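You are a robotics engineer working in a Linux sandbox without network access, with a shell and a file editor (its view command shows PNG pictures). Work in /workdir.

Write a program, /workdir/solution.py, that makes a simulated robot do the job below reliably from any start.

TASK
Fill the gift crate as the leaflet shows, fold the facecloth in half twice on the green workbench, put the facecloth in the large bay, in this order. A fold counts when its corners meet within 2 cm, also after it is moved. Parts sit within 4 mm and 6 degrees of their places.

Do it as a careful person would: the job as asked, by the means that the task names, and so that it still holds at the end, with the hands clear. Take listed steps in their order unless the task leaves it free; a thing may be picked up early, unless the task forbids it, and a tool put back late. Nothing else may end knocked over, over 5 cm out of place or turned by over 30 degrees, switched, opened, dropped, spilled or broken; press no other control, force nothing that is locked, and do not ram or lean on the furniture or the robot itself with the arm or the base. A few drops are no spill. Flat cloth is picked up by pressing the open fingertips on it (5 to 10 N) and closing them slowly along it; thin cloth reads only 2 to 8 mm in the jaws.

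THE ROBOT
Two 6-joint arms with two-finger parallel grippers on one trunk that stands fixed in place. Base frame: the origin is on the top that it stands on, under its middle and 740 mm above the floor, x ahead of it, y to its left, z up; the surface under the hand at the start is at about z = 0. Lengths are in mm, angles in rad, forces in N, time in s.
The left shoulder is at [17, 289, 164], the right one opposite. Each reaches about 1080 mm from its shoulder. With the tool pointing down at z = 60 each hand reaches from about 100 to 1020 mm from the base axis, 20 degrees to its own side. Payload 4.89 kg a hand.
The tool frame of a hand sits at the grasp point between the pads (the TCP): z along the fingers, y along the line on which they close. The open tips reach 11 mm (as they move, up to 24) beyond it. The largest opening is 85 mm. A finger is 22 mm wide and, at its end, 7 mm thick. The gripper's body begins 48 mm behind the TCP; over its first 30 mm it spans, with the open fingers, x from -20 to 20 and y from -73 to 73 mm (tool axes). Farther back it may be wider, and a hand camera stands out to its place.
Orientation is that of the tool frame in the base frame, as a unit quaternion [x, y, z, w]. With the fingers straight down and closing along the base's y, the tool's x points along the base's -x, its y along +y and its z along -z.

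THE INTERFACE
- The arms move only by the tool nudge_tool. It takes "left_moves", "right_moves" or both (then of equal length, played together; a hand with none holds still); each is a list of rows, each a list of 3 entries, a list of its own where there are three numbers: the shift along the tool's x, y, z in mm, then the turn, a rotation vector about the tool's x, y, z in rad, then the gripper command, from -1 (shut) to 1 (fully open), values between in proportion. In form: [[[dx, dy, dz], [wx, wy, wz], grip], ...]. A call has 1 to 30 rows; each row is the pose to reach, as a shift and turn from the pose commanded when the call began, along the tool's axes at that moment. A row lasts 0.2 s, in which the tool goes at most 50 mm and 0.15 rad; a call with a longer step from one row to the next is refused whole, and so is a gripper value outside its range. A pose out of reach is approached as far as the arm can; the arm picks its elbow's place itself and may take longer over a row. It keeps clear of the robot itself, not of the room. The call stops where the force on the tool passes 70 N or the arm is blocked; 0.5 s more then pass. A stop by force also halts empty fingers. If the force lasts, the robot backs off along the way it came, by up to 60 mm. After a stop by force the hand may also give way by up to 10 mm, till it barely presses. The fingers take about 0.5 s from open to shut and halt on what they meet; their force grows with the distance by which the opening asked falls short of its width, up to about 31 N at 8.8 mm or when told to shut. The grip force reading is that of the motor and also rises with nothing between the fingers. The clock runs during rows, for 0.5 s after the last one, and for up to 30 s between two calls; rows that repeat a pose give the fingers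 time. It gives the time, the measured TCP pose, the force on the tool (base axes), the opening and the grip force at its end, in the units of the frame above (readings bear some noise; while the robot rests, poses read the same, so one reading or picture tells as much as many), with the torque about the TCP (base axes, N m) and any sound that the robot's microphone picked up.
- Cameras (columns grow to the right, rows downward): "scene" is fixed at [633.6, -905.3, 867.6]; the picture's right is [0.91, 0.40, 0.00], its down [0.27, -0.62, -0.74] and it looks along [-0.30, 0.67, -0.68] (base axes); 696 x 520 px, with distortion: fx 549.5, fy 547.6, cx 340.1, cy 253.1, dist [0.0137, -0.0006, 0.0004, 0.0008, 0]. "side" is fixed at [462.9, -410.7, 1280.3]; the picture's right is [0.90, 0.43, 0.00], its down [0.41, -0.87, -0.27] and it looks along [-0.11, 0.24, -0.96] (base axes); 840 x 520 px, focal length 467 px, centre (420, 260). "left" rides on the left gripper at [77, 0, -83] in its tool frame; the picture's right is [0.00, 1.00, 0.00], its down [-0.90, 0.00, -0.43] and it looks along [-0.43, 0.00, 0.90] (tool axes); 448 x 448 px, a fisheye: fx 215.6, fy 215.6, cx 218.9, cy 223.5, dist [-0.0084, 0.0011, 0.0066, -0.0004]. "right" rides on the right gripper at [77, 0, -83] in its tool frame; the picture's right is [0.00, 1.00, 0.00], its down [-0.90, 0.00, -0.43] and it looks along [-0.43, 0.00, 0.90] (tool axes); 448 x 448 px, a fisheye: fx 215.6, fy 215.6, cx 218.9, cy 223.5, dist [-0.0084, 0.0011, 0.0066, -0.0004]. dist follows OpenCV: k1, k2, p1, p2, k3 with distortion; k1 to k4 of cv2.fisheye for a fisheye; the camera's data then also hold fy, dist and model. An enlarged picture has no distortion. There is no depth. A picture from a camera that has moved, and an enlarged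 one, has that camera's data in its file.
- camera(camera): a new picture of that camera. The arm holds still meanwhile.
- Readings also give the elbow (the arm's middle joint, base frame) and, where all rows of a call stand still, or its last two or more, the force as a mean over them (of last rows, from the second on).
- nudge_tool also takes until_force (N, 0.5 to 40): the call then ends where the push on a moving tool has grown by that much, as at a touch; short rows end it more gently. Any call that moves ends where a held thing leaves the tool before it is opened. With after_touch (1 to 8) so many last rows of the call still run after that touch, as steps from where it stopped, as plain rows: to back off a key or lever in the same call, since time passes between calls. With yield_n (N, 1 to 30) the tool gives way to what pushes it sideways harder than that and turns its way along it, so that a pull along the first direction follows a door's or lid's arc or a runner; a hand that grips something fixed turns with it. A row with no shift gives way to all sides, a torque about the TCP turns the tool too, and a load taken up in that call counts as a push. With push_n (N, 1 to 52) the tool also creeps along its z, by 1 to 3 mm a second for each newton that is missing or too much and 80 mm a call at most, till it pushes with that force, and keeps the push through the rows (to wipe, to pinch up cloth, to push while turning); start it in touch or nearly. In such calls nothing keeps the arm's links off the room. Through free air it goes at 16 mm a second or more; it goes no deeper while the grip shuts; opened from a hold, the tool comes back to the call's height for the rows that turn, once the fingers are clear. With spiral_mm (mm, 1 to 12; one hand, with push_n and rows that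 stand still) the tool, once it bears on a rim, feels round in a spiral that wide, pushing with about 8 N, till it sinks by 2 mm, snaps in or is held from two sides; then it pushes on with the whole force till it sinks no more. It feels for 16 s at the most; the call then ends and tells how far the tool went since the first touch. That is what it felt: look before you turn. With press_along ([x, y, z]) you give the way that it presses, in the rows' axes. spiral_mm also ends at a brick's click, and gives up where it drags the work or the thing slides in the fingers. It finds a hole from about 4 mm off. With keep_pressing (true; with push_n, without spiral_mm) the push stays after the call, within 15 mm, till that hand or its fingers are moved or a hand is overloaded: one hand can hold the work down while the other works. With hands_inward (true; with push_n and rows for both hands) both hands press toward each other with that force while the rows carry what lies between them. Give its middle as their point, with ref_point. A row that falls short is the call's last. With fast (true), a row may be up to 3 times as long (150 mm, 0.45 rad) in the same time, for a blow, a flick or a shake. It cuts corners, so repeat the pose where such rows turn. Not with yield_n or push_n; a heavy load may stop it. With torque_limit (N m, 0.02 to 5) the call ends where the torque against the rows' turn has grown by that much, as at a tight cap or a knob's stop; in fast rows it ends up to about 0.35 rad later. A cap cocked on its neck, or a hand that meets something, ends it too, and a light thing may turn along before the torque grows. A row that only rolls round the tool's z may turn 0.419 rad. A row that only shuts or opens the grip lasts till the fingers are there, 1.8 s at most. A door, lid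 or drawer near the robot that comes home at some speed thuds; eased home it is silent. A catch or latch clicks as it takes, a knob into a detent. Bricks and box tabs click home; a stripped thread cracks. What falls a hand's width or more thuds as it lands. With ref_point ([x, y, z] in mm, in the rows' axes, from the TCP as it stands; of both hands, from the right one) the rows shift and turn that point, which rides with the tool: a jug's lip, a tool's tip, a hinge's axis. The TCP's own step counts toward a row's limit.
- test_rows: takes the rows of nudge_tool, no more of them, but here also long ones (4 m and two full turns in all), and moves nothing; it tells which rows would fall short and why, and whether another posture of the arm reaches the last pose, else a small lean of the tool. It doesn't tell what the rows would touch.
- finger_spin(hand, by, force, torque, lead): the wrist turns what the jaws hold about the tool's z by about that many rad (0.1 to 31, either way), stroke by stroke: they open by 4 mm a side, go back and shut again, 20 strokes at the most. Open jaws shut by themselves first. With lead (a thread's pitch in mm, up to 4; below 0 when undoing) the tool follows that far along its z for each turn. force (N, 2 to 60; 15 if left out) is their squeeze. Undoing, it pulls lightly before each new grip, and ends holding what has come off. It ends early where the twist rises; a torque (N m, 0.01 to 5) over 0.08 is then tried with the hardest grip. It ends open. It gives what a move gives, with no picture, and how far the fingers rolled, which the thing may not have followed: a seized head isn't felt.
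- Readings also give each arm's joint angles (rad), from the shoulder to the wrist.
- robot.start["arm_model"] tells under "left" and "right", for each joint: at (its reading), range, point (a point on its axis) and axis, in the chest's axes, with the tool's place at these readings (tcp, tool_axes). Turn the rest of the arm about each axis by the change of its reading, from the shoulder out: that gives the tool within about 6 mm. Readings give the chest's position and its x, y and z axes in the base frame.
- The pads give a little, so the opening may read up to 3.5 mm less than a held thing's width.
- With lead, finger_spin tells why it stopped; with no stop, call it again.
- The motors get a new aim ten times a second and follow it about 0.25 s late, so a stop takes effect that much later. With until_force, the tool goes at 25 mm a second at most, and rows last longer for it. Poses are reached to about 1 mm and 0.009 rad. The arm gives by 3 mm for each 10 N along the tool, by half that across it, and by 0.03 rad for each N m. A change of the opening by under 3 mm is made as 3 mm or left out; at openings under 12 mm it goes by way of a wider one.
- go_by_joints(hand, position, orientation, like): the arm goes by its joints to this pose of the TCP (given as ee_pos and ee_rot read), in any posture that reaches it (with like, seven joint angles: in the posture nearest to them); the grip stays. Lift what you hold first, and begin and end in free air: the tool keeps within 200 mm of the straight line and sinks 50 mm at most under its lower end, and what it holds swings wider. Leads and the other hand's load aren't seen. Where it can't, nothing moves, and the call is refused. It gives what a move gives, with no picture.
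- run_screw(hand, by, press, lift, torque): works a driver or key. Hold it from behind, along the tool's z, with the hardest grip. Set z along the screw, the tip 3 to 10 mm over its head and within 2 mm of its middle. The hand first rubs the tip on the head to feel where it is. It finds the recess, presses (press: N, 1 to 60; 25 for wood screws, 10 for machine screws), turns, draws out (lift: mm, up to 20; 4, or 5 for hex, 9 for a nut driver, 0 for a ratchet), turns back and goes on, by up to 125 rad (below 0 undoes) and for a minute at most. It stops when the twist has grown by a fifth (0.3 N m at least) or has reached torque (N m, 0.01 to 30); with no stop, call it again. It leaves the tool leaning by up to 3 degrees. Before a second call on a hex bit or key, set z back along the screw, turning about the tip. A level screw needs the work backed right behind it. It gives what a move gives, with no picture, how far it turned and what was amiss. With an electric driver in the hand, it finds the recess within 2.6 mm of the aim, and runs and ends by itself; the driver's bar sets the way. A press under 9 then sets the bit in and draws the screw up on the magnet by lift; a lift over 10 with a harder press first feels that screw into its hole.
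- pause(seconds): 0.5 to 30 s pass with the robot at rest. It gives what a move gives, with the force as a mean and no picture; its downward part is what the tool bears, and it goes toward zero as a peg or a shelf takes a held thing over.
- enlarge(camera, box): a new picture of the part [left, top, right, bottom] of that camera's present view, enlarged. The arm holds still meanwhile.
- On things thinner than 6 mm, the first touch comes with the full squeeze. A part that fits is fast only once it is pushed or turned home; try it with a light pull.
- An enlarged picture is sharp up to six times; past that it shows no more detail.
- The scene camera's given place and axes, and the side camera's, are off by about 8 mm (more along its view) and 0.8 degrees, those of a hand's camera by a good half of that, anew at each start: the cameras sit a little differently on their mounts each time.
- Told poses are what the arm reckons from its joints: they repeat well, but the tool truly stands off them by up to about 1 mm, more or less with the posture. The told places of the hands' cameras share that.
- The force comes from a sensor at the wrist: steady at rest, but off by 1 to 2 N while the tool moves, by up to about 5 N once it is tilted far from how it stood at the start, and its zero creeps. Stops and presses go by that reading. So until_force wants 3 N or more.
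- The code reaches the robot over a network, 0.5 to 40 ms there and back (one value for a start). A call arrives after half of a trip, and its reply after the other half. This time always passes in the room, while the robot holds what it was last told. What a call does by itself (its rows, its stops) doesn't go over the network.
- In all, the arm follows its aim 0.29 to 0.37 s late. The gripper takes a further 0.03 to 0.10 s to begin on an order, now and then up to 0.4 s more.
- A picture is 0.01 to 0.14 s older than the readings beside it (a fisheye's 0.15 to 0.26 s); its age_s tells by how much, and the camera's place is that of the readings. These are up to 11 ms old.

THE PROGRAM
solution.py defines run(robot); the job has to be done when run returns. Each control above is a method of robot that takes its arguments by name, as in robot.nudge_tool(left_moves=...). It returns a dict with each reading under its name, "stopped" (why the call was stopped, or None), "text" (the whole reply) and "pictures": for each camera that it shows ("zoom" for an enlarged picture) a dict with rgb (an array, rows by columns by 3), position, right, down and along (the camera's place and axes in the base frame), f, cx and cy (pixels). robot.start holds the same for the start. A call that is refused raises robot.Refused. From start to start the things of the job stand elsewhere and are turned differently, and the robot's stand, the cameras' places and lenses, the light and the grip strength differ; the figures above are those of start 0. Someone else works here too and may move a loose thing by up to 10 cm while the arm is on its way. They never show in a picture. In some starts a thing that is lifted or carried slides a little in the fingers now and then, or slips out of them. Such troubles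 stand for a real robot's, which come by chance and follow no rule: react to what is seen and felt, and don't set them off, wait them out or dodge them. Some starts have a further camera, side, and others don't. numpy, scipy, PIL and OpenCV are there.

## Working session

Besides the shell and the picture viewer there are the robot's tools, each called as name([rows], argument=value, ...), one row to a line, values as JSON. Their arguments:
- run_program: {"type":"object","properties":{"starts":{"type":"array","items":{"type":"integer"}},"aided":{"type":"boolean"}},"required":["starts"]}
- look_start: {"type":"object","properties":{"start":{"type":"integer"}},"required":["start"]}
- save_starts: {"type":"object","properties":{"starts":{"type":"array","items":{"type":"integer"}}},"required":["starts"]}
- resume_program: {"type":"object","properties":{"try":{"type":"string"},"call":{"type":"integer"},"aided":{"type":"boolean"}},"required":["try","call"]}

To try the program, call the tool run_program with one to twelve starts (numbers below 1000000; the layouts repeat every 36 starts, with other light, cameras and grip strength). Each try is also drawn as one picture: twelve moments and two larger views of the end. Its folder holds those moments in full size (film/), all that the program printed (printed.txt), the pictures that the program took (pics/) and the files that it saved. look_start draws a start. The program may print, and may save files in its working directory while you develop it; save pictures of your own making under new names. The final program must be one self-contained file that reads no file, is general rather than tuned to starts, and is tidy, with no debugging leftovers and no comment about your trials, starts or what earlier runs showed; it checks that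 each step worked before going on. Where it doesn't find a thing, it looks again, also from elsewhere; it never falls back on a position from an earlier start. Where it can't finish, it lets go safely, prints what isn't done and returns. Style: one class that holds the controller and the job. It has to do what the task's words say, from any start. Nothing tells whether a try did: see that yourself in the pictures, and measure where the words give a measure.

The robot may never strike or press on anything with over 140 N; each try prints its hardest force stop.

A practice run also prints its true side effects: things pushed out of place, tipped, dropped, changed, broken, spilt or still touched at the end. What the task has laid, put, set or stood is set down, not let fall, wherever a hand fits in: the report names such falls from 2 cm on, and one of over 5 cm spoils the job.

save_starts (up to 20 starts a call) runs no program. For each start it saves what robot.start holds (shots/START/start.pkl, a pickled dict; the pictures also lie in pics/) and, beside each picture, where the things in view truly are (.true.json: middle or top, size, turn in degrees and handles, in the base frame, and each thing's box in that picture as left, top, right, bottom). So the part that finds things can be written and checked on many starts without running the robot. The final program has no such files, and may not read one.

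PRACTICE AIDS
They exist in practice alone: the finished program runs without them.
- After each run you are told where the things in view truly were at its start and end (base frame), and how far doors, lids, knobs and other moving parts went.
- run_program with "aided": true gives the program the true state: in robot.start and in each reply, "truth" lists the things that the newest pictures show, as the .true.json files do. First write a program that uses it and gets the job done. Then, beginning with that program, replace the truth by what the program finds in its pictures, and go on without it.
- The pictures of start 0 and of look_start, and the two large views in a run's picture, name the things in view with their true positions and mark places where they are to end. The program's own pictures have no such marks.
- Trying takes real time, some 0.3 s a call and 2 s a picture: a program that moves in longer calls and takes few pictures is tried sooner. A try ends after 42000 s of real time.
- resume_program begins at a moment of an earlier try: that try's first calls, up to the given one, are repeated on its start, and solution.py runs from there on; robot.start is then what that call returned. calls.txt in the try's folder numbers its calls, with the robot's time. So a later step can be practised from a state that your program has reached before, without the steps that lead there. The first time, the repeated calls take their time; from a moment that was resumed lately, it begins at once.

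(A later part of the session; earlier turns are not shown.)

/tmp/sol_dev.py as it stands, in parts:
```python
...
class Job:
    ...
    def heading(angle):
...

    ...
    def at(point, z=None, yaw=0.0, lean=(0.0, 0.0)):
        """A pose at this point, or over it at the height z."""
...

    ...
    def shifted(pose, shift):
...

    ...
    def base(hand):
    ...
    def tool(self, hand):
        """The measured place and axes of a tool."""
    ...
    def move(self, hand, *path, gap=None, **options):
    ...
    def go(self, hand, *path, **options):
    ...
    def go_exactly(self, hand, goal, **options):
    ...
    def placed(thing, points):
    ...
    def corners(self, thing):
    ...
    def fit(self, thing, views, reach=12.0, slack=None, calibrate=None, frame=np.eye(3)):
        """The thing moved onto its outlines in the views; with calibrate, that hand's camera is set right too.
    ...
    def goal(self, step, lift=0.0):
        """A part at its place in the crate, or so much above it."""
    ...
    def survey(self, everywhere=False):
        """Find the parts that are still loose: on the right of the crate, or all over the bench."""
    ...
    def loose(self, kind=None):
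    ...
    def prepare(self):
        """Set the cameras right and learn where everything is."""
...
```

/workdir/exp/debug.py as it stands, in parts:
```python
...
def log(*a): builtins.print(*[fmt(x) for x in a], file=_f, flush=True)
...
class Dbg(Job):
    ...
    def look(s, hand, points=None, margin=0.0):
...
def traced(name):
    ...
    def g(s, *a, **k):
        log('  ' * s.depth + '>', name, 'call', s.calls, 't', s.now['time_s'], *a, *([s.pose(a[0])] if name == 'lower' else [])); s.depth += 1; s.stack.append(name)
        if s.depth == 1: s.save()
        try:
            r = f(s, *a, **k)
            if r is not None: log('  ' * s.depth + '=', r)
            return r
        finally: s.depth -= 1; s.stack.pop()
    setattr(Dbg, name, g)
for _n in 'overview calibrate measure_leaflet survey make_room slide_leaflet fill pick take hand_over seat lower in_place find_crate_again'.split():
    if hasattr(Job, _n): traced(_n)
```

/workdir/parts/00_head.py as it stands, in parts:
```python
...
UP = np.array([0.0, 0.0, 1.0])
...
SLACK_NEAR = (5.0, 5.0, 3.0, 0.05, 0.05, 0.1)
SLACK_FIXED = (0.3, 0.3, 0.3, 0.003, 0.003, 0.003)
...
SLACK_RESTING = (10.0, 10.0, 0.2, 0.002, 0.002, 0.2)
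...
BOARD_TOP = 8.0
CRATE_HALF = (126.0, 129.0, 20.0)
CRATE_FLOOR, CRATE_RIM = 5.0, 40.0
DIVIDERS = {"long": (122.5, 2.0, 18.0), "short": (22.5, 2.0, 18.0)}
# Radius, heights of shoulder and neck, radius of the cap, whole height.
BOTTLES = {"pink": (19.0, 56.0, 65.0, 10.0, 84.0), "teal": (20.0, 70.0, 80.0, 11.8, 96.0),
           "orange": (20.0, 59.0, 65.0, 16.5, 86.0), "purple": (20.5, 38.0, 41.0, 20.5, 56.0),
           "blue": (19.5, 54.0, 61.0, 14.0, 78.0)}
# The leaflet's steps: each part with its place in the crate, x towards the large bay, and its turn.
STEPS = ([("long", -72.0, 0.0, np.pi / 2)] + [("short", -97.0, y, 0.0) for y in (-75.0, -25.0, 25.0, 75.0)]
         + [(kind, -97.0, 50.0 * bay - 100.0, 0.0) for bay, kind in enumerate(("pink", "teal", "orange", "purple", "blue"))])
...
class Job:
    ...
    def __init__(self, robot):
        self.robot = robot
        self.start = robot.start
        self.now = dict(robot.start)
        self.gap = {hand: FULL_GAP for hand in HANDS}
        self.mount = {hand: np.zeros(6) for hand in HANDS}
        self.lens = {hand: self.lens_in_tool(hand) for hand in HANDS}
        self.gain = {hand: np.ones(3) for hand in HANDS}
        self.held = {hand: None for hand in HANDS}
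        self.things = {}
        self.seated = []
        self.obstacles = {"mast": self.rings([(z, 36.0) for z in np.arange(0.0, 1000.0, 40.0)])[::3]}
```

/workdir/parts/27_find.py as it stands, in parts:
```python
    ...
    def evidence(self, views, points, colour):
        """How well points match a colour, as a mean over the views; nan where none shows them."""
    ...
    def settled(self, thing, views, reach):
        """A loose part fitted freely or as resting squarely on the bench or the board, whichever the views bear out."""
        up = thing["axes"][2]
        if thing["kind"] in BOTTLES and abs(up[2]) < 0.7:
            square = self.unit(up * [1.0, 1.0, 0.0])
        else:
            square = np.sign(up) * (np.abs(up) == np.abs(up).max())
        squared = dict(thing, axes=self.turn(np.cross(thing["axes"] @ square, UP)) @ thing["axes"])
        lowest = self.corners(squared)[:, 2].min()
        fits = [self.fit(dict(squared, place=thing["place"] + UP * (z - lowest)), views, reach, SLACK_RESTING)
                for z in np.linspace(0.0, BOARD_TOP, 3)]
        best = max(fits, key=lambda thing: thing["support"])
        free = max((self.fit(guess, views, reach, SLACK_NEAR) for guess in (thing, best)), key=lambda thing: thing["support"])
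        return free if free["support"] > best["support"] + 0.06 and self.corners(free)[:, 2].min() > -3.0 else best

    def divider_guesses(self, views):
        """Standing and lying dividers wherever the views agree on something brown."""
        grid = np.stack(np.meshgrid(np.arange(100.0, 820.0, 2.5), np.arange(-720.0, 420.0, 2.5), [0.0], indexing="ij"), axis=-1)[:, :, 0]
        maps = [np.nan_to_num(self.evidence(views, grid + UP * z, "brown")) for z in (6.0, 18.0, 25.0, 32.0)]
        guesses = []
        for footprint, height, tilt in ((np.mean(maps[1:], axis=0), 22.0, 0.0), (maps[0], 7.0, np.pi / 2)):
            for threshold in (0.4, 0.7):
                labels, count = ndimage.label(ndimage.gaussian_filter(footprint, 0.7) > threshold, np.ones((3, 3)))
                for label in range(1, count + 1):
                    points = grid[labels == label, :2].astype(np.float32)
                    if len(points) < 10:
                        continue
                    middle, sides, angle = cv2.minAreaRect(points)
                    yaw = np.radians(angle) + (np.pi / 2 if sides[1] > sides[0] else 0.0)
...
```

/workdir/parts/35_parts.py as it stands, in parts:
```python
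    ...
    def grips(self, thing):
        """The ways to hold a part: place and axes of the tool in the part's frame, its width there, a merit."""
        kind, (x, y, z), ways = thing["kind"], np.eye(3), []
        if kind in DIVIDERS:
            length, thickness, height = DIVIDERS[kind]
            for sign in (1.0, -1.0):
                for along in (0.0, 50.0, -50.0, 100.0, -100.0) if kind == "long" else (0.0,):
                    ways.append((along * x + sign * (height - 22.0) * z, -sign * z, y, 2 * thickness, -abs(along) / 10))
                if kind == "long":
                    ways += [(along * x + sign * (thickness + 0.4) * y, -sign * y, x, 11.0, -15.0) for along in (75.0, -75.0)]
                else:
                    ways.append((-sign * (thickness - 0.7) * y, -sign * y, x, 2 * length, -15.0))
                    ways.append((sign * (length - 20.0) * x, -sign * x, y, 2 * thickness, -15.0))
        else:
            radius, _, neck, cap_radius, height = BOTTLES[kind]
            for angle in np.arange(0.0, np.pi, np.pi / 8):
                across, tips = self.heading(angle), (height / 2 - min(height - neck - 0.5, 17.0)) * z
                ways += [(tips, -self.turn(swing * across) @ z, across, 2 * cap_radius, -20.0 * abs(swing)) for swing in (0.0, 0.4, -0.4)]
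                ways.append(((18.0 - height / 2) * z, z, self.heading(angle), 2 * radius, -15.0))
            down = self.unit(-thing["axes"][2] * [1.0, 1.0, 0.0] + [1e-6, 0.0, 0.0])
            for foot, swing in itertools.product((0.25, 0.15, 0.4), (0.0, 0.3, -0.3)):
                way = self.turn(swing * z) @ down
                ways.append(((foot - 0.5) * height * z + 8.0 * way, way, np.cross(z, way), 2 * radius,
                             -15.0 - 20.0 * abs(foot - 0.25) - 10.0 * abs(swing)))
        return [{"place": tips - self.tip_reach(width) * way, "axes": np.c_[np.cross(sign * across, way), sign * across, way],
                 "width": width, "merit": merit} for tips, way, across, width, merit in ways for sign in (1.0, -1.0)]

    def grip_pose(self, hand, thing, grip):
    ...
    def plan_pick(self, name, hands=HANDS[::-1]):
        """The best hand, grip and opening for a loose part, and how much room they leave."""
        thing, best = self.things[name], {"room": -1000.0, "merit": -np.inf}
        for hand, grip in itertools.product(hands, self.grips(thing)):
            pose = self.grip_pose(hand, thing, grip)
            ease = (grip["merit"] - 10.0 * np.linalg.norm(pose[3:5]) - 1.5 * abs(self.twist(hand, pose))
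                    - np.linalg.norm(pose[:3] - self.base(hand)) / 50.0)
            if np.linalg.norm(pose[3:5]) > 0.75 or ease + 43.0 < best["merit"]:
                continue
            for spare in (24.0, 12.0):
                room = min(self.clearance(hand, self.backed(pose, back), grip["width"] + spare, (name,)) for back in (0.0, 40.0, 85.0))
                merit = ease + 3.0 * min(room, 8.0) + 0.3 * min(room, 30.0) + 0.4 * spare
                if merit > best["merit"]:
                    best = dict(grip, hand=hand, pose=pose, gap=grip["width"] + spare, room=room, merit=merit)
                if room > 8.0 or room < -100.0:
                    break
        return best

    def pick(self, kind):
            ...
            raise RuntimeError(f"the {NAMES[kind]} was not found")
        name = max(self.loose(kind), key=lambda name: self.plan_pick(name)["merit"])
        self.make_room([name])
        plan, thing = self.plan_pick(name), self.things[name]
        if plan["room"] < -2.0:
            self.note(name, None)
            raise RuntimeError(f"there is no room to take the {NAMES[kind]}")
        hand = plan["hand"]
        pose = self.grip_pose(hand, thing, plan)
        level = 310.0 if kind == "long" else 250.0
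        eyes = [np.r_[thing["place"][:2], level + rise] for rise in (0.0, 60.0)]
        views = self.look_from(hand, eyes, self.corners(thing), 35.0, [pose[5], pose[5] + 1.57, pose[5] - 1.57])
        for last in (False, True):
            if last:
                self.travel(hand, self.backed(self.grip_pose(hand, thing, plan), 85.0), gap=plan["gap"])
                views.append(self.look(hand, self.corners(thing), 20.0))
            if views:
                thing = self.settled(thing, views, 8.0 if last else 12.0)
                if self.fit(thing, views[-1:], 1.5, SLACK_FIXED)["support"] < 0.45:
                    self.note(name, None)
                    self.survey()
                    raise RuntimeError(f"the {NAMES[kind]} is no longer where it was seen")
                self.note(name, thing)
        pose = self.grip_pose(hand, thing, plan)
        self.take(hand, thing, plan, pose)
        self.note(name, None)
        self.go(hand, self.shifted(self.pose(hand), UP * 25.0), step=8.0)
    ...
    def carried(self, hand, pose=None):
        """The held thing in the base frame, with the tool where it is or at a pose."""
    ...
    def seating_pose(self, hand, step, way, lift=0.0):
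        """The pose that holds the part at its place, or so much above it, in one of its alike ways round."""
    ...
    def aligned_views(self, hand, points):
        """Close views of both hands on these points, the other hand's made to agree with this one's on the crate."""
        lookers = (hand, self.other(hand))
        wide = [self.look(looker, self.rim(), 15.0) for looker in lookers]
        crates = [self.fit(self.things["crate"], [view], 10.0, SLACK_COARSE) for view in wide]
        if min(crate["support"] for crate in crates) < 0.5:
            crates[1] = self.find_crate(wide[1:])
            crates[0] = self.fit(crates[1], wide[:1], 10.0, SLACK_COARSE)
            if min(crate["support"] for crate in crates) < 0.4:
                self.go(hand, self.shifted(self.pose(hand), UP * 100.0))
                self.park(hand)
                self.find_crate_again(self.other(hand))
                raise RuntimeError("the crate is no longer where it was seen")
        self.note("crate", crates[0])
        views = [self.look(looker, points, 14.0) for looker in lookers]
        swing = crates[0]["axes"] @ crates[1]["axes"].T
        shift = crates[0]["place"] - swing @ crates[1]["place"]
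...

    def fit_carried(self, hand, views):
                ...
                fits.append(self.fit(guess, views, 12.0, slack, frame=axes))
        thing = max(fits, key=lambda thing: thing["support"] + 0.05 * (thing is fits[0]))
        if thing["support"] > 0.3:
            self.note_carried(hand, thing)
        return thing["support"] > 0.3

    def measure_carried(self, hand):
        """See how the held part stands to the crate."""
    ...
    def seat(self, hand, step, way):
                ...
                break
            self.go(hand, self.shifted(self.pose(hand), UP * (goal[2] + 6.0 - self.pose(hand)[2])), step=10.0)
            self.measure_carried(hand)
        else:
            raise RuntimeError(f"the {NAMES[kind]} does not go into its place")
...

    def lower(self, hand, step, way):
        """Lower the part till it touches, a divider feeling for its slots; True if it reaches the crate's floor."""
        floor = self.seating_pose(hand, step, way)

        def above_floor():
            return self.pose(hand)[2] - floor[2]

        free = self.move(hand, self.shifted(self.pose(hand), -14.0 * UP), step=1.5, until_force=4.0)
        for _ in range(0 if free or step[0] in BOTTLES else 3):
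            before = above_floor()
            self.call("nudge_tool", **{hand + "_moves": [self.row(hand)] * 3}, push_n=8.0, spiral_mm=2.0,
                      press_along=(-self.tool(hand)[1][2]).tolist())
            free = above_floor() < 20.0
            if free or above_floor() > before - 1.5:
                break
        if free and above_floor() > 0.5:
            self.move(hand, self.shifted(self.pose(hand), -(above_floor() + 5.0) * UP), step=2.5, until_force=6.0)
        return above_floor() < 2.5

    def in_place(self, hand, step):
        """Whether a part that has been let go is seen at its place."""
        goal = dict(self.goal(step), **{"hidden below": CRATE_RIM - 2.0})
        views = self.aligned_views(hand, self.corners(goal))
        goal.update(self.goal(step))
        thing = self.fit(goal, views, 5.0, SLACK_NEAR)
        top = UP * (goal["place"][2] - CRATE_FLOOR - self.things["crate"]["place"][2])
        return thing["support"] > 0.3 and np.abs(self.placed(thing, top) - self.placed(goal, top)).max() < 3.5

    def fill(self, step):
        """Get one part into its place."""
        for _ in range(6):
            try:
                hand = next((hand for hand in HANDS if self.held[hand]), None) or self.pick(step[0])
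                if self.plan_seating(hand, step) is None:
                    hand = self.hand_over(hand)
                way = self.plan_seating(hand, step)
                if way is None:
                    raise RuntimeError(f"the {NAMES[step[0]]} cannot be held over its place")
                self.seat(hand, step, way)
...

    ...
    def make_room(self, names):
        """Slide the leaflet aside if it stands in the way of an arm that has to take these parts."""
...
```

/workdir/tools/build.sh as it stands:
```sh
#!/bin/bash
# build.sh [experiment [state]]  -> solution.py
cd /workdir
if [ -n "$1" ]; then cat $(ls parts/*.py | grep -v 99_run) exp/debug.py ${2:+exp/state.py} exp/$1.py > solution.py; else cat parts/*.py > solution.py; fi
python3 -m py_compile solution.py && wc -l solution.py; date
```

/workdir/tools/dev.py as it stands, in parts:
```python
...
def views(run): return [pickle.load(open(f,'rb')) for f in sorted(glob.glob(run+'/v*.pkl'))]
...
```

```bash
cd /workdir && python3 - <<'E'
p='parts/00_head.py'; s=open(p).read()
a=s.index("BOTTLES = {"); b=s.index("# The leaflet's steps")
s=s[:a]+'''BOTTLES = {"pink": (19.2, 52.0, 62.0, 10.1, 84.0), "teal": (20.0, 71.0, 79.0, 12.0, 96.0),
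           "orange": (19.8, 59.5, 67.0, 16.7, 86.0), "purple": (20.5, 39.0, 41.5, 20.3, 56.0),
           "blue": (19.5, 52.0, 61.0, 13.8, 78.0)}
'''+s[b:]
s=s.replace("CRATE_FLOOR, CRATE_RIM = 5.0, 40.0","CRATE_FLOOR, SLOT_TOP, CRATE_RIM = 5.0, 36.5, 40.0")
s=s.replace("        self.seated = []\n","        self.seated = []\n        self.tried = []\n")
open(p,'w').write(s)

p='parts/27_find.py'; s=open(p).read()
s=s.replace('''        return free if free["support"] > best["support"] + 0.06 and self.corners(free)[:, 2].min() > -3.0 else best
''','''        return free if free["support"] > best["support"] + 0.06 and self.corners(free)[:, 2].min() > -3.0 else best

    def slid(self, thing, views):
        """A long divider shifted along itself to where the views show its ends; any other thing as it is."""
        if thing["kind"] != "long":
            return thing
        length, _, height = DIVIDERS["long"]
        along = np.arange(-220.0, 220.5, 1.0)
        lines = self.placed(thing, [[[x, 0.0, z] for x in along] for z in (3.0 - height, height - 3.0)])
        brown = np.nan_to_num(self.evidence(views, lines, "brown").min(axis=0) - 0.4)
        shifts = np.arange(-70.0, 70.5, 1.0)
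        beyond = np.abs(along - shifts[:, None]) - length
        scores = (-np.sign(beyond) * (np.abs(beyond) < 25.0)) @ brown - 0.03 * np.abs(shifts)
        return dict(thing, place=self.placed(thing, [shifts[scores.argmax()], 0.0, 0.0]))
''')
s=s.replace('''        up = thing["axes"][2]
        if thing["kind"] in BOTTLES and''','''        thing = self.slid(self.fit(thing, views, reach, SLACK_NEAR), views)
        up = thing["axes"][2]
        if thing["kind"] in BOTTLES and''')
s=s.replace('''        fits = [self.fit(dict(squared, place=thing["place"] + UP * (z - lowest)), views, reach, SLACK_RESTING)
                for z in np.linspace(0.0, BOARD_TOP, 3)]''','''        fits = [self.fit(dict(squared, place=thing["place"] + UP * (z - lowest)), views, reach, SLACK_RESTING)
                for z in np.linspace(0.0, BOARD_TOP, 3)]''')
open(p,'w').write(s)

p='parts/35_parts.py'; s=open(p).read()
s=s.replace("2 * thickness, -abs(along) / 10))","2 * thickness, -abs(along) / 4))").replace("for along in (0.0, 50.0, -50.0, 100.0, -100.0) if","for along in (0.0, 50.0, -50.0, 92.0, -92.0) if")
s=s.replace('''                    - np.linalg.norm(pose[:3] - self.base(hand)) / 50.0)
''','''                    - np.linalg.norm(pose[:3] - self.base(hand)) / 50.0
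                    - 8.0 * sum(np.abs((pose - other) * [1, 1, 1, 100, 100, 50]).max() < 25.0 for other in self.tried))
''')
s=s.replace('''        pose = self.grip_pose(hand, thing, plan)
        level = 310.0''','''        pose = plan["pose"]
        self.tried.append(pose)
        level = 310.0''')
s=s.replace('''views.append(self.look(hand, self.corners(thing), 20.0))''','''views.append(self.look(hand, self.corners(thing), 30.0))''')
s=s.replace('''                if self.fit(thing, views[-1:], 1.5, SLACK_FIXED)["support"] < 0.45:''','''                if self.fit(thing, views[-1:], 4.0, SLACK_NEAR)["support"] < 0.45:''')
s=s.replace('''        thing = max(fits, key=lambda thing: thing["support"] + 0.05 * (thing is fits[0]))
''','''        thing = max(fits, key=lambda thing: thing["support"] + 0.05 * (thing is fits[0]))
        thing = self.fit(self.slid(thing, views), views, 3.0, slack, frame=axes)
''')
s=s.replace("views = [self.look(looker, points, 14.0) for looker in lookers]","views = [self.look(looker, points, 12.0 + np.ptp(points, axis=0).max() / 14) for looker in lookers]")
s=s.replace('''            self.go(hand, self.shifted(self.pose(hand), UP * (goal[2] + 6.0 - self.pose(hand)[2])), step=10.0)
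            self.measure_carried(hand)
''','''            self.withdraw(hand, step, way)
''')
a=s.index("    def lower("); b=s.index("    def in_place")
s=s[:a]+'''    def lower(self, hand, step, way):
        """Lower the part, a divider feeling for its slots; True if it reaches the crate's floor."""
        floor, across = self.seating_pose(hand, step, way)[2], self.tool(hand)[1][:, 1]
        unloaded = across @ self.now[hand + "_torque"]

        def sink(level, force, step):
            pose = self.pose(hand)
            return self.move(hand, self.at(pose, level, pose[5], pose[3:5]), step=step, until_force=force)

        for radius in (1.5, 1.5, 2.0, 2.0, 2.5, None) if step[0] in DIVIDERS else ():
            free = sink(floor + SLOT_TOP - CRATE_FLOOR - 4.5, 3.5, 1.2)
            if free and abs(across @ self.now[hand + "_torque"] - unloaded) < 0.12:
                break
            if radius is None:
                return False
            self.rub(hand, radius, 0.0 if free else 1.2, radius / 100.0 * (step[0] == "long"))
        sink(floor - 5.0, 6.0, 2.5)
        return self.pose(hand)[2] < floor + 2.5

    def rub(self, hand, radius, press, swing):
        """Press lightly and go round, then to and fro about the vertical: what finds its slot drops in and stays."""
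        pose = self.shifted(self.pose(hand), -press * UP)
        path = [self.shifted(pose, radius * min(1.0, angle / 4.0 + 0.2) * self.heading(angle)) for angle in np.linspace(0.0, 10.0, 16)]
        path += [pose + [0.0, 0.0, 0.0, 0.0, 0.0, swing * np.sin(angle)] for angle in np.linspace(0.0, 2 * np.pi, 11 if swing else 1)]
        self.move(hand, *path, pose)

    def withdraw(self, hand, step, way):
        """Set a part level that has not gone home, so that it does not jam, and lift it out."""
        self.measure_carried(hand)
        levels = np.sort(self.corners(self.carried(hand))[:, 2])
        lift = levels[3] - CRATE_FLOOR if step[0] in DIVIDERS else 0.0
        level, pose = self.seating_pose(hand, step, way, lift), self.pose(hand)
        self.go(hand, self.at(pose, max(level[2], pose[2]), pose[5], level[3:5]), step=4.0)
        pose = self.pose(hand)
        self.go(hand, self.at(pose, self.seating_pose(hand, step, way, CRATE_RIM + 5.0)[2], pose[5], pose[3:5]), step=8.0)
        self.measure_carried(hand)

'''+s[b:]
s=s.replace('''        """Get one part into its place."""
''','''        """Get one part into its place."""
        self.tried = []
''')
open(p,'w').write(s)
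p='exp/debug.py'; s=open(p).read()
s=s.replace("seat lower in_place","seat lower rub withdraw in_place")
s=s.replace("*([s.pose(a[0])] if name == 'lower' else [])","*([s.pose(a[0]), s.now[a[0] + '_torque']] if name in ('lower', 'rub') else [])")
open(p,'w').write(s)
E
cat > exp/e4.py <<'E'

class X(Dbg):
    def lower(s, hand, step, way):
        s.k = getattr(s, 'k', 0) + 1
        rng = np.random.default_rng(int(s.pose(hand)[0] * 100))
        err = np.r_[rng.uniform(-1.2, 1.2, 2), 0, 0, 0, rng.uniform(-0.008, 0.008)]; log('INJECT', err * [1, 1, 1, 1, 1, 122])
        s.go_exactly(hand, s.pose(hand) + err)
        return super().lower(hand, step, way)
def run(robot):
    s = X(robot)
    try:
        s.prepare(); s.survey(); s.make_room(s.loose())
        for step in STEPS[:3]: s.fill(step)
    except Exception:
        log(traceback.format_exc())
    log('END', s.calls, s.now['time_s'])
E
tools/build.sh e4
```

```text
1542 solution.py
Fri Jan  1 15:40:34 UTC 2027
```

run_program(starts=[0,32,34,7], aided=true)

```text
start 0: the program ran to its end; ended at 224 s after 160 calls; force stops 0; side effects: none; picture: runs/014_start0/film.png
truly, at the start (base frame, mm): pine gift crate middle [515.0, -50.0, 20.0], turned 90.0 degrees; long divider middle [558.0, -242.0, 26.0], turned -179.0 degrees; short divider middle [599.0, -290.0, 26.0], turned 90.0 degrees; short divider middle [533.0, -290.0, 26.0], turned 90.0 degrees; short divider middle [467.0, -290.0, 26.0], turned 90.0 degrees; short divider middle [401.0, -290.0, 26.0], turned 90.0 degrees; pink serum bottle middle [607.0, -397.0, 50.0], turned -24.0 degrees; teal toner flask middle [308.0, -471.0, 48.0], turned 42.0 degrees; orange sun lotion bottle middle [299.0, -379.0, 43.0],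 turned -149.0 degrees; purple night cream jar middle [397.0, -500.0, 21.0], turned -3.0 degrees; blue cleanser bottle middle [550.0, -360.0, 47.0], turned 180.0 degrees; facecloth middle [432.0, 234.0, 25.0], its own corners [[378.0, 186.0, 3.0], [482.0, 209.0, 3.0], [506.0, 363.0, 3.0], [335.0, 197.0, 4.0]], 29% lying open; green workbench top [300.0, 30.0, 0.0], turned 90.0 degrees; large bay top [542.0, -50.0, 5.0], turned 90.0 degrees; board of gift parts middle [500.0, -330.0, 8.0], turned 90.0 degrees; gift set leaflet middle [212.0, -105.0, 133.0], turned 80.0 degrees
truly, at the end (base frame, mm): pine gift crate middle [515.0, -51.0, 20.0], turned 89.0 degrees; long divider middle [443.0, -50.0, 23.0], turned -91.0 degrees; short divider middle [600.0, -289.0, 26.0], turned 90.0 degrees; short divider middle [534.0, -289.0, 26.0], turned 90.0 degrees; short divider middle [418.0, -75.0, 23.0], turned 178.0 degrees; short divider middle [417.0, -125.0, 23.0], turned 179.0 degrees; pink serum bottle middle [608.0, -396.0, 50.0], turned -24.0 degrees; teal toner flask middle [308.0, -471.0, 48.0], turned 42.0 degrees; orange sun lotion bottle middle [299.0, -379.0, 43.0], turned -149.0 degrees; purple night cream jar middle [397.0, -500.0, 21.0], turned -3.0 degrees; blue cleanser bottle middle [551.0, -359.0, 47.0], turned 180.0 degrees; facecloth middle [432.0, 234.0, 25.0], its own corners [[378.0, 186.0, 3.0], [482.0, 209.0, 3.0], [506.0, 363.0, 3.0], [335.0, 197.0, 4.0]], 29% lying open; green workbench top [300.0, 30.0, 0.0], turned 90.0 degrees; large bay top [542.0, -51.0, 5.0], turned 89.0 degrees; gift set leaflet middle [236.0, -15.0, 133.0], turned 80.0 degrees; board of gift parts middle [501.0, -329.0, 8.0], turned 90.0 degrees

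start 32: the program ran to its end; ended at 220 s after 161 calls; force stops 0; side effects: none; picture: runs/014_start32/film.png
truly, at the start (base frame, mm): pine gift crate middle [565.0, 8.0, 20.0], turned 95.0 degrees; long divider middle [550.0, -183.0, 26.0], turned 180.0 degrees; short divider middle [649.0, -240.0, 26.0], turned 90.0 degrees; short divider middle [583.0, -240.0, 26.0], turned 90.0 degrees; short divider middle [517.0, -240.0, 26.0], turned 90.0 degrees; short divider middle [451.0, -240.0, 26.0], turned 90.0 degrees; pink serum bottle middle [499.0, -464.0, 19.0], turned 179.0 degrees; teal toner flask middle [676.0, -434.0, 48.0], turned -166.0 degrees; orange sun lotion bottle middle [340.0, -335.0, 43.0], turned 168.0 degrees; purple night cream jar middle [739.0, -304.0, 20.0], turned 93.0 degrees; blue cleanser bottle middle [600.0, -310.0, 47.0], turned 180.0 degrees; facecloth middle [448.0, 390.0, 24.0], its own corners [[407.0, 331.0, 4.0], [502.0, 377.0, 3.0], [505.0, 529.0, 3.0], [351.0, 337.0, 4.0]], 31% lying open; green workbench top [350.0, 80.0, 0.0], turned 90.0 degrees; large bay top [592.0, 10.0, 5.0], turned 95.0 degrees; board of gift parts middle [550.0, -280.0, 8.0], turned 90.0 degrees
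truly, at the end (base frame, mm): pine gift crate middle [564.0, 6.0, 20.0], turned 95.0 degrees; long divider middle [493.0, -1.0, 23.0], turned -85.0 degrees; short divider middle [645.0, -240.0, 26.0], turned 90.0 degrees; short divider middle [580.0, -240.0, 26.0], turned 90.0 degrees; short divider middle [469.0, -27.0, 23.0], turned 4.0 degrees; short divider middle [474.0, -77.0, 23.0], turned 4.0 degrees; pink serum bottle middle [499.0, -464.0, 19.0], turned 179.0 degrees; teal toner flask middle [676.0, -434.0, 48.0], turned -166.0 degrees; orange sun lotion bottle middle [340.0, -335.0, 43.0], turned 168.0 degrees; purple night cream jar middle [739.0, -304.0, 20.0], turned 93.0 degrees; blue cleanser bottle middle [597.0, -309.0, 47.0], turned -180.0 degrees; facecloth middle [448.0, 390.0, 24.0], its own corners [[407.0, 331.0, 4.0], [502.0, 377.0, 3.0], [505.0, 529.0, 3.0], [351.0, 337.0, 4.0]], 31% lying open; green workbench top [350.0, 80.0, 0.0], turned 90.0 degrees; large bay top [591.0, 8.0, 5.0], turned 95.0 degrees; gift set leaflet middle [248.0, -16.0, 133.0], turned 79.0 degrees; board of gift parts middle [547.0, -279.0, 8.0], turned 90.0 degrees
truly, parts that move: red order box left front ear turns from 90 (shut) to 0 (open) degrees: -0 at the start, -0 to -0 on the way, -0 at the end

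start 34: the program ran to its end; ended at 203 s after 152 calls; force stops 0; side effects: none; picture: runs/014_start34/film.png
truly, at the start (base frame, mm): pine gift crate middle [550.0, -16.0, 20.0], turned 87.0 degrees; long divider middle [382.0, -323.0, 24.0], turned -170.0 degrees; short divider middle [649.0, -240.0, 26.0], turned 90.0 degrees; short divider middle [583.0, -240.0, 26.0], turned 90.0 degrees; short divider middle [517.0, -240.0, 26.0], turned 90.0 degrees; short divider middle [451.0, -240.0, 26.0], turned 90.0 degrees; pink serum bottle middle [721.0, -322.0, 42.0], turned -143.0 degrees; teal toner flask middle [517.0, -472.0, 48.0], turned 5.0 degrees; orange sun lotion bottle middle [613.0, -467.0, 43.0], turned 119.0 degrees; purple night cream jar middle [332.0, -408.0, 28.0], turned 102.0 degrees; blue cleanser bottle middle [600.0, -310.0, 47.0], turned 180.0 degrees; facecloth middle [533.0, 369.0, 25.0], its own corners [[518.0, 298.0, 3.0], [581.0, 379.0, 3.0], [532.0, 520.0, 3.0], [511.0, 301.0, 3.0]], 29% lying open; green workbench top [350.0, 80.0, 0.0], turned 90.0 degrees; large bay top [577.0, -17.0, 5.0], turned 87.0 degrees; board of gift parts middle [550.0, -280.0, 8.0], turned 90.0 degrees; gift set leaflet middle [247.0, -46.0, 133.0], turned 91.0 degrees
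truly, at the end (base frame, mm): pine gift crate middle [550.0, -16.0, 20.0], turned 87.0 degrees; long divider middle [479.0, -13.0, 23.0], turned -93.0 degrees; short divider middle [648.0, -240.0, 26.0], turned 90.0 degrees; short divider middle [582.0, -240.0, 26.0], turned 90.0 degrees; short divider middle [450.0, -87.0, 23.0], turned -2.0 degrees; short divider middle [453.0, -36.0, 23.0], turned -2.0 degrees; pink serum bottle middle [721.0, -322.0, 42.0], turned -143.0 degrees; teal toner flask middle [517.0, -472.0, 48.0], turned 5.0 degrees; orange sun lotion bottle middle [613.0, -467.0, 43.0], turned 119.0 degrees; purple night cream jar middle [332.0, -408.0, 28.0], turned 102.0 degrees; blue cleanser bottle middle [599.0, -310.0, 47.0], turned -180.0 degrees; facecloth middle [533.0, 369.0, 25.0], its own corners [[518.0, 298.0, 3.0], [581.0, 379.0, 3.0], [532.0, 520.0, 3.0], [511.0, 301.0, 3.0]], 29% lying open; green workbench top [350.0, 80.0, 0.0], turned 90.0 degrees; large bay top [577.0, -17.0, 5.0], turned 87.0 degrees; gift set leaflet middle [247.0, -46.0, 133.0], turned 91.0 degrees; board of gift parts middle [548.0, -280.0, 8.0], turned 90.0 degrees

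start 7: the program ran to its end; ended at 499 s after 168 calls; force stops 0; side effects: none; picture: runs/014_start7/film.png
truly, at the start (base frame, mm): pine gift crate middle [570.0, 10.0, 20.0], turned 92.0 degrees; long divider middle [727.0, -286.0, 18.0], turned 84.0 degrees; short divider middle [649.0, -240.0, 26.0], turned 90.0 degrees; short divider middle [583.0, -240.0, 26.0], turned 90.0 degrees; short divider middle [517.0, -240.0, 26.0], turned 90.0 degrees; short divider middle [451.0, -240.0, 26.0], turned 90.0 degrees; pink serum bottle middle [340.0, -444.0, 42.0], turned 54.0 degrees; teal toner flask middle [310.0, -355.0, 48.0], turned -76.0 degrees; orange sun lotion bottle middle [673.0, -312.0, 51.0], turned -95.0 degrees; purple night cream jar middle [609.0, -380.0, 36.0], turned 4.0 degrees; blue cleanser bottle middle [600.0, -310.0, 47.0], turned 180.0 degrees; facecloth middle [551.0, 316.0, 25.0], its own corners [[522.0, 258.0, 3.0], [604.0, 315.0, 3.0], [568.0, 466.0, 3.0], [501.0, 255.0, 3.0]], 29% lying open; green workbench top [350.0, 80.0, 0.0], turned 90.0 degrees; large bay top [597.0, 11.0, 5.0], turned 92.0 degrees; board of gift parts middle [550.0, -280.0, 8.0], turned 90.0 degrees
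truly, at the end (base frame, mm): pine gift crate middle [570.0, 10.0, 20.0], turned 92.0 degrees; long divider middle [727.0, -286.0, 18.0], turned 84.0 degrees; short divider middle [649.0, -240.0, 26.0], turned 90.0 degrees; short divider middle [583.0, -240.0, 26.0], turned 90.0 degrees; short divider middle [517.0, -240.0, 26.0], turned 90.0 degrees; short divider middle [451.0, -240.0, 26.0], turned 90.0 degrees; pink serum bottle middle [340.0, -444.0, 42.0], turned 54.0 degrees; teal toner flask middle [310.0, -355.0, 48.0], turned -76.0 degrees; orange sun lotion bottle middle [673.0, -312.0, 51.0], turned -95.0 degrees; purple night cream jar middle [609.0, -380.0, 36.0], turned 4.0 degrees; blue cleanser bottle middle [600.0, -310.0, 47.0], turned 180.0 degrees; facecloth middle [551.0, 316.0, 25.0], its own corners [[522.0, 258.0, 3.0], [604.0, 315.0, 3.0], [568.0, 466.0, 3.0], [501.0, 255.0, 3.0]], 29% lying open; green workbench top [350.0, 80.0, 0.0], turned 90.0 degrees; large bay top [597.0, 11.0, 5.0], turned 92.0 degrees
```

```bash
cd /workdir && ls -la . parts exp tools runs && wc -l parts/*
```

```text
.:
total 136
drwxr-xr-x 11 agent agent  4096 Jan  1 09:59 .
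drwxr-xr-x 22 root  root   4096 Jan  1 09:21 ..
drwxr-xr-x  2 agent agent  4096 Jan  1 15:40 __pycache__
drwxr-xr-x  2 agent agent  4096 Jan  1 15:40 exp
drwxr-xr-x  2 agent agent  4096 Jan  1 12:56 parts
drwxr-xr-x  2 agent agent  4096 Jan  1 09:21 pics
drwxr-xr-x 50 agent agent  4096 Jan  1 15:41 runs
drwxr-xr-x 42 agent agent  4096 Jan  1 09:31 shots
-rw-r--r--  1 agent agent 88605 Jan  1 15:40 solution.py
drwxr-xr-x  3 agent agent  4096 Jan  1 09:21 start0
drwxr-xr-x  2 agent agent  4096 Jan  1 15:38 tools
drwxr-xr-x  2 agent agent  4096 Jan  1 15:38 view

exp:
total 164
drwxr-xr-x  2 agent agent   4096 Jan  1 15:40 .
drwxr-xr-x 11 agent agent   4096 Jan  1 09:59 ..
-rw-r--r--  1 agent agent   4704 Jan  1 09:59 c1.py
-rw-r--r--  1 agent agent   3590 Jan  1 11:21 d1.py
-rw-r--r--  1 agent agent   4634 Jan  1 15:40 debug.py
-rw-r--r--  1 agent agent    227 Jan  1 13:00 e1.py
-rw-r--r--  1 agent agent    572 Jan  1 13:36 e2.py
-rw-r--r--  1 agent agent    357 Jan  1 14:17 e3.py
-rw-r--r--  1 agent agent    612 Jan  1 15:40 e4.py
-rw-r--r--  1 agent agent   5205 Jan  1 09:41 lib0.py
-rw-r--r--  1 agent agent 112488 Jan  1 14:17 state.py

parts:
total 104
drwxr-xr-x  2 agent agent  4096 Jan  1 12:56 .
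drwxr-xr-x 11 agent agent  4096 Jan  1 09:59 ..
-rw-r--r--  1 agent agent  3068 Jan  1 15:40 00_head.py
-rw-r--r--  1 agent agent 16380 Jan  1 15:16 10_motion.py
-rw-r--r--  1 agent agent  6885 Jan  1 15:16 20_camera.py
-rw-r--r--  1 agent agent 10578 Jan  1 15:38 25_fit.py
-rw-r--r--  1 agent agent 10238 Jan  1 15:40 27_find.py
-rw-r--r--  1 agent agent  7543 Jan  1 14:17 30_scene.py
-rw-r--r--  1 agent agent 25438 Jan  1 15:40 35_parts.py
-rw-r--r--  1 agent agent  2436 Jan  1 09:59 40_cloth.py
-rw-r--r--  1 agent agent   793 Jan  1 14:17 90_job.py

runs:
total 208
drwxr-xr-x 50 agent agent  4096 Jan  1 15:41 .
drwxr-xr-x 11 agent agent  4096 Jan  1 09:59 ..
drwxr-xr-x  4 agent agent  4096 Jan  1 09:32 003_start6
drwxr-xr-x  4 agent agent  4096 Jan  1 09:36 004_start2
drwxr-xr-x  4 agent agent  4096 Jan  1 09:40 005_start2
drwxr-xr-x  4 agent agent  4096 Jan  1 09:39 005_start9
drwxr-xr-x  4 agent agent  4096 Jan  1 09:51 006_start1
drwxr-xr-x  4 agent agent  4096 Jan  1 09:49 006_start10
drwxr-xr-x  4 agent agent  4096 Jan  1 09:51 006_start2
drwxr-xr-x  4 agent agent  4096 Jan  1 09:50 006_start3
drwxr-xr-x  4 agent agent  4096 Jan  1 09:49 006_start4
drwxr-xr-x  4 agent agent  4096 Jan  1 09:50 006_start9
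drwxr-xr-x  4 agent agent  4096 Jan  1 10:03 007_start11
drwxr-xr-x  4 agent agent  4096 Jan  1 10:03 007_start17
drwxr-xr-x  4 agent agent  4096 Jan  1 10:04 007_start26
drwxr-xr-x  4 agent agent  4096 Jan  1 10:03 007_start29
drwxr-xr-x  4 agent agent  4096 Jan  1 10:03 007_start3
drwxr-xr-x  4 agent agent  4096 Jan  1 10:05 007_start30
drwxr-xr-x  4 agent agent  4096 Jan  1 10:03 007_start33
drwxr-xr-x  4 agent agent  4096 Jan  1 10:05 007_start39
drwxr-xr-x  4 agent agent  4096 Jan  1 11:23 008_start0
drwxr-xr-x  4 agent agent  4096 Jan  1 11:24 008_start11
drwxr-xr-x  4 agent agent  4096 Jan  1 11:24 008_start12
drwxr-xr-x  4 agent agent  4096 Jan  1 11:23 008_start13
drwxr-xr-x  4 agent agent  4096 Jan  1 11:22 008_start20
drwxr-xr-x  4 agent agent  4096 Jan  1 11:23 008_start29
drwxr-xr-x  4 agent agent  4096 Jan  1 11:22 008_start32
drwxr-xr-x  4 agent agent  4096 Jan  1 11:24 008_start34
drwxr-xr-x  4 agent agent  4096 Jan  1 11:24 008_start35
drwxr-xr-x  4 agent agent  4096 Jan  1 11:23 008_start5
drwxr-xr-x  4 agent agent  4096 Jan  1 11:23 008_start6
drwxr-xr-x  4 agent agent  4096 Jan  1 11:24 008_start9
drwxr-xr-x  4 agent agent  4096 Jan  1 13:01 009_start0
drwxr-xr-x  4 agent agent  4096 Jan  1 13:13 009_start4
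drwxr-xr-x  4 agent agent  4096 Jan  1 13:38 010_start4
drwxr-xr-x  4 agent agent  4096 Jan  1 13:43 011_start0
drwxr-xr-x  4 agent agent  4096 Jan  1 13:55 011_start12
drwxr-xr-x  4 agent agent  4096 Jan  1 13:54 011_start4
drwxr-xr-x  4 agent agent  4096 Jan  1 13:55 011_start5
drwxr-xr-x  4 agent agent  4096 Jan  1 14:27 012_start4
drwxr-xr-x  4 agent agent 12288 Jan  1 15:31 013_start0
drwxr-xr-x  4 agent agent  4096 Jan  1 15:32 013_start11
drwxr-xr-x  4 agent agent  4096 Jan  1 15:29 013_start12
drwxr-xr-x  4 agent agent  4096 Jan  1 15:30 013_start29
drwxr-xr-x  4 agent agent  4096 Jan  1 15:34 013_start32
drwxr-xr-x  4 agent agent  4096 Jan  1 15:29 013_start9
drwxr-xr-x  4 agent agent  4096 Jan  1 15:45 014_start0
drwxr-xr-x  4 agent agent  4096 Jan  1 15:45 014_start32
drwxr-xr-x  4 agent agent  4096 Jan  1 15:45 014_start34
drwxr-xr-x  4 agent agent  4096 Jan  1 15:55 014_start7

tools:
total 88
drwxr-xr-x  2 agent agent 4096 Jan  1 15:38 .
drwxr-xr-x 11 agent agent 4096 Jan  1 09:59 ..
-rw-r--r--  1 agent agent 1131 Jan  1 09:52 arm.py
-rwxr-xr-x  1 agent agent  287 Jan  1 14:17 build.sh
-rw-r--r--  1 agent agent  620 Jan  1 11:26 colours.py
-rw-r--r--  1 agent agent 1107 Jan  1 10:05 cv.py
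-rw-r--r--  1 agent agent 2017 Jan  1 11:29 dev.py
-rw-r--r--  1 agent agent  800 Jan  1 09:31 mont.py
-rw-r--r--  1 agent agent  679 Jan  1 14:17 res.py
-rw-r--r--  1 agent agent 1892 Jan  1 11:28 scatter.py
-rw-r--r--  1 agent agent 1138 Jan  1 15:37 t_al.py
-rw-r--r--  1 agent agent 2035 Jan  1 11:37 t_dims.py
-rw-r--r--  1 agent agent 1581 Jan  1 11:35 t_find.py
-rw-r--r--  1 agent agent  547 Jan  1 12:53 t_l12.py
-rw-r--r--  1 agent agent  248 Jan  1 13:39 t_leaf.py
-rw-r--r--  1 agent agent  500 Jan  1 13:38 t_lying.py
-rw-r--r--  1 agent agent 1220 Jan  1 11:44 t_plan.py
-rw-r--r--  1 agent agent 1569 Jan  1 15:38 t_prof.py
-rw-r--r--  1 agent agent 1311 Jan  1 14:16 t_way.py
-rw-r--r--  1 agent agent  385 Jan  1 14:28 t_x.py
-rw-r--r--  1 agent agent  458 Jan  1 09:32 truth.py
-rw-r--r--  1 agent agent  740 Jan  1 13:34 vv.py
   68 parts/00_head.py
  315 parts/10_motion.py
  117 parts/20_camera.py
  171 parts/25_fit.py
  157 parts/27_find.py
  134 parts/30_scene.py
  431 parts/35_parts.py
   41 parts/40_cloth.py
   23 parts/90_job.py
 1457 total
```

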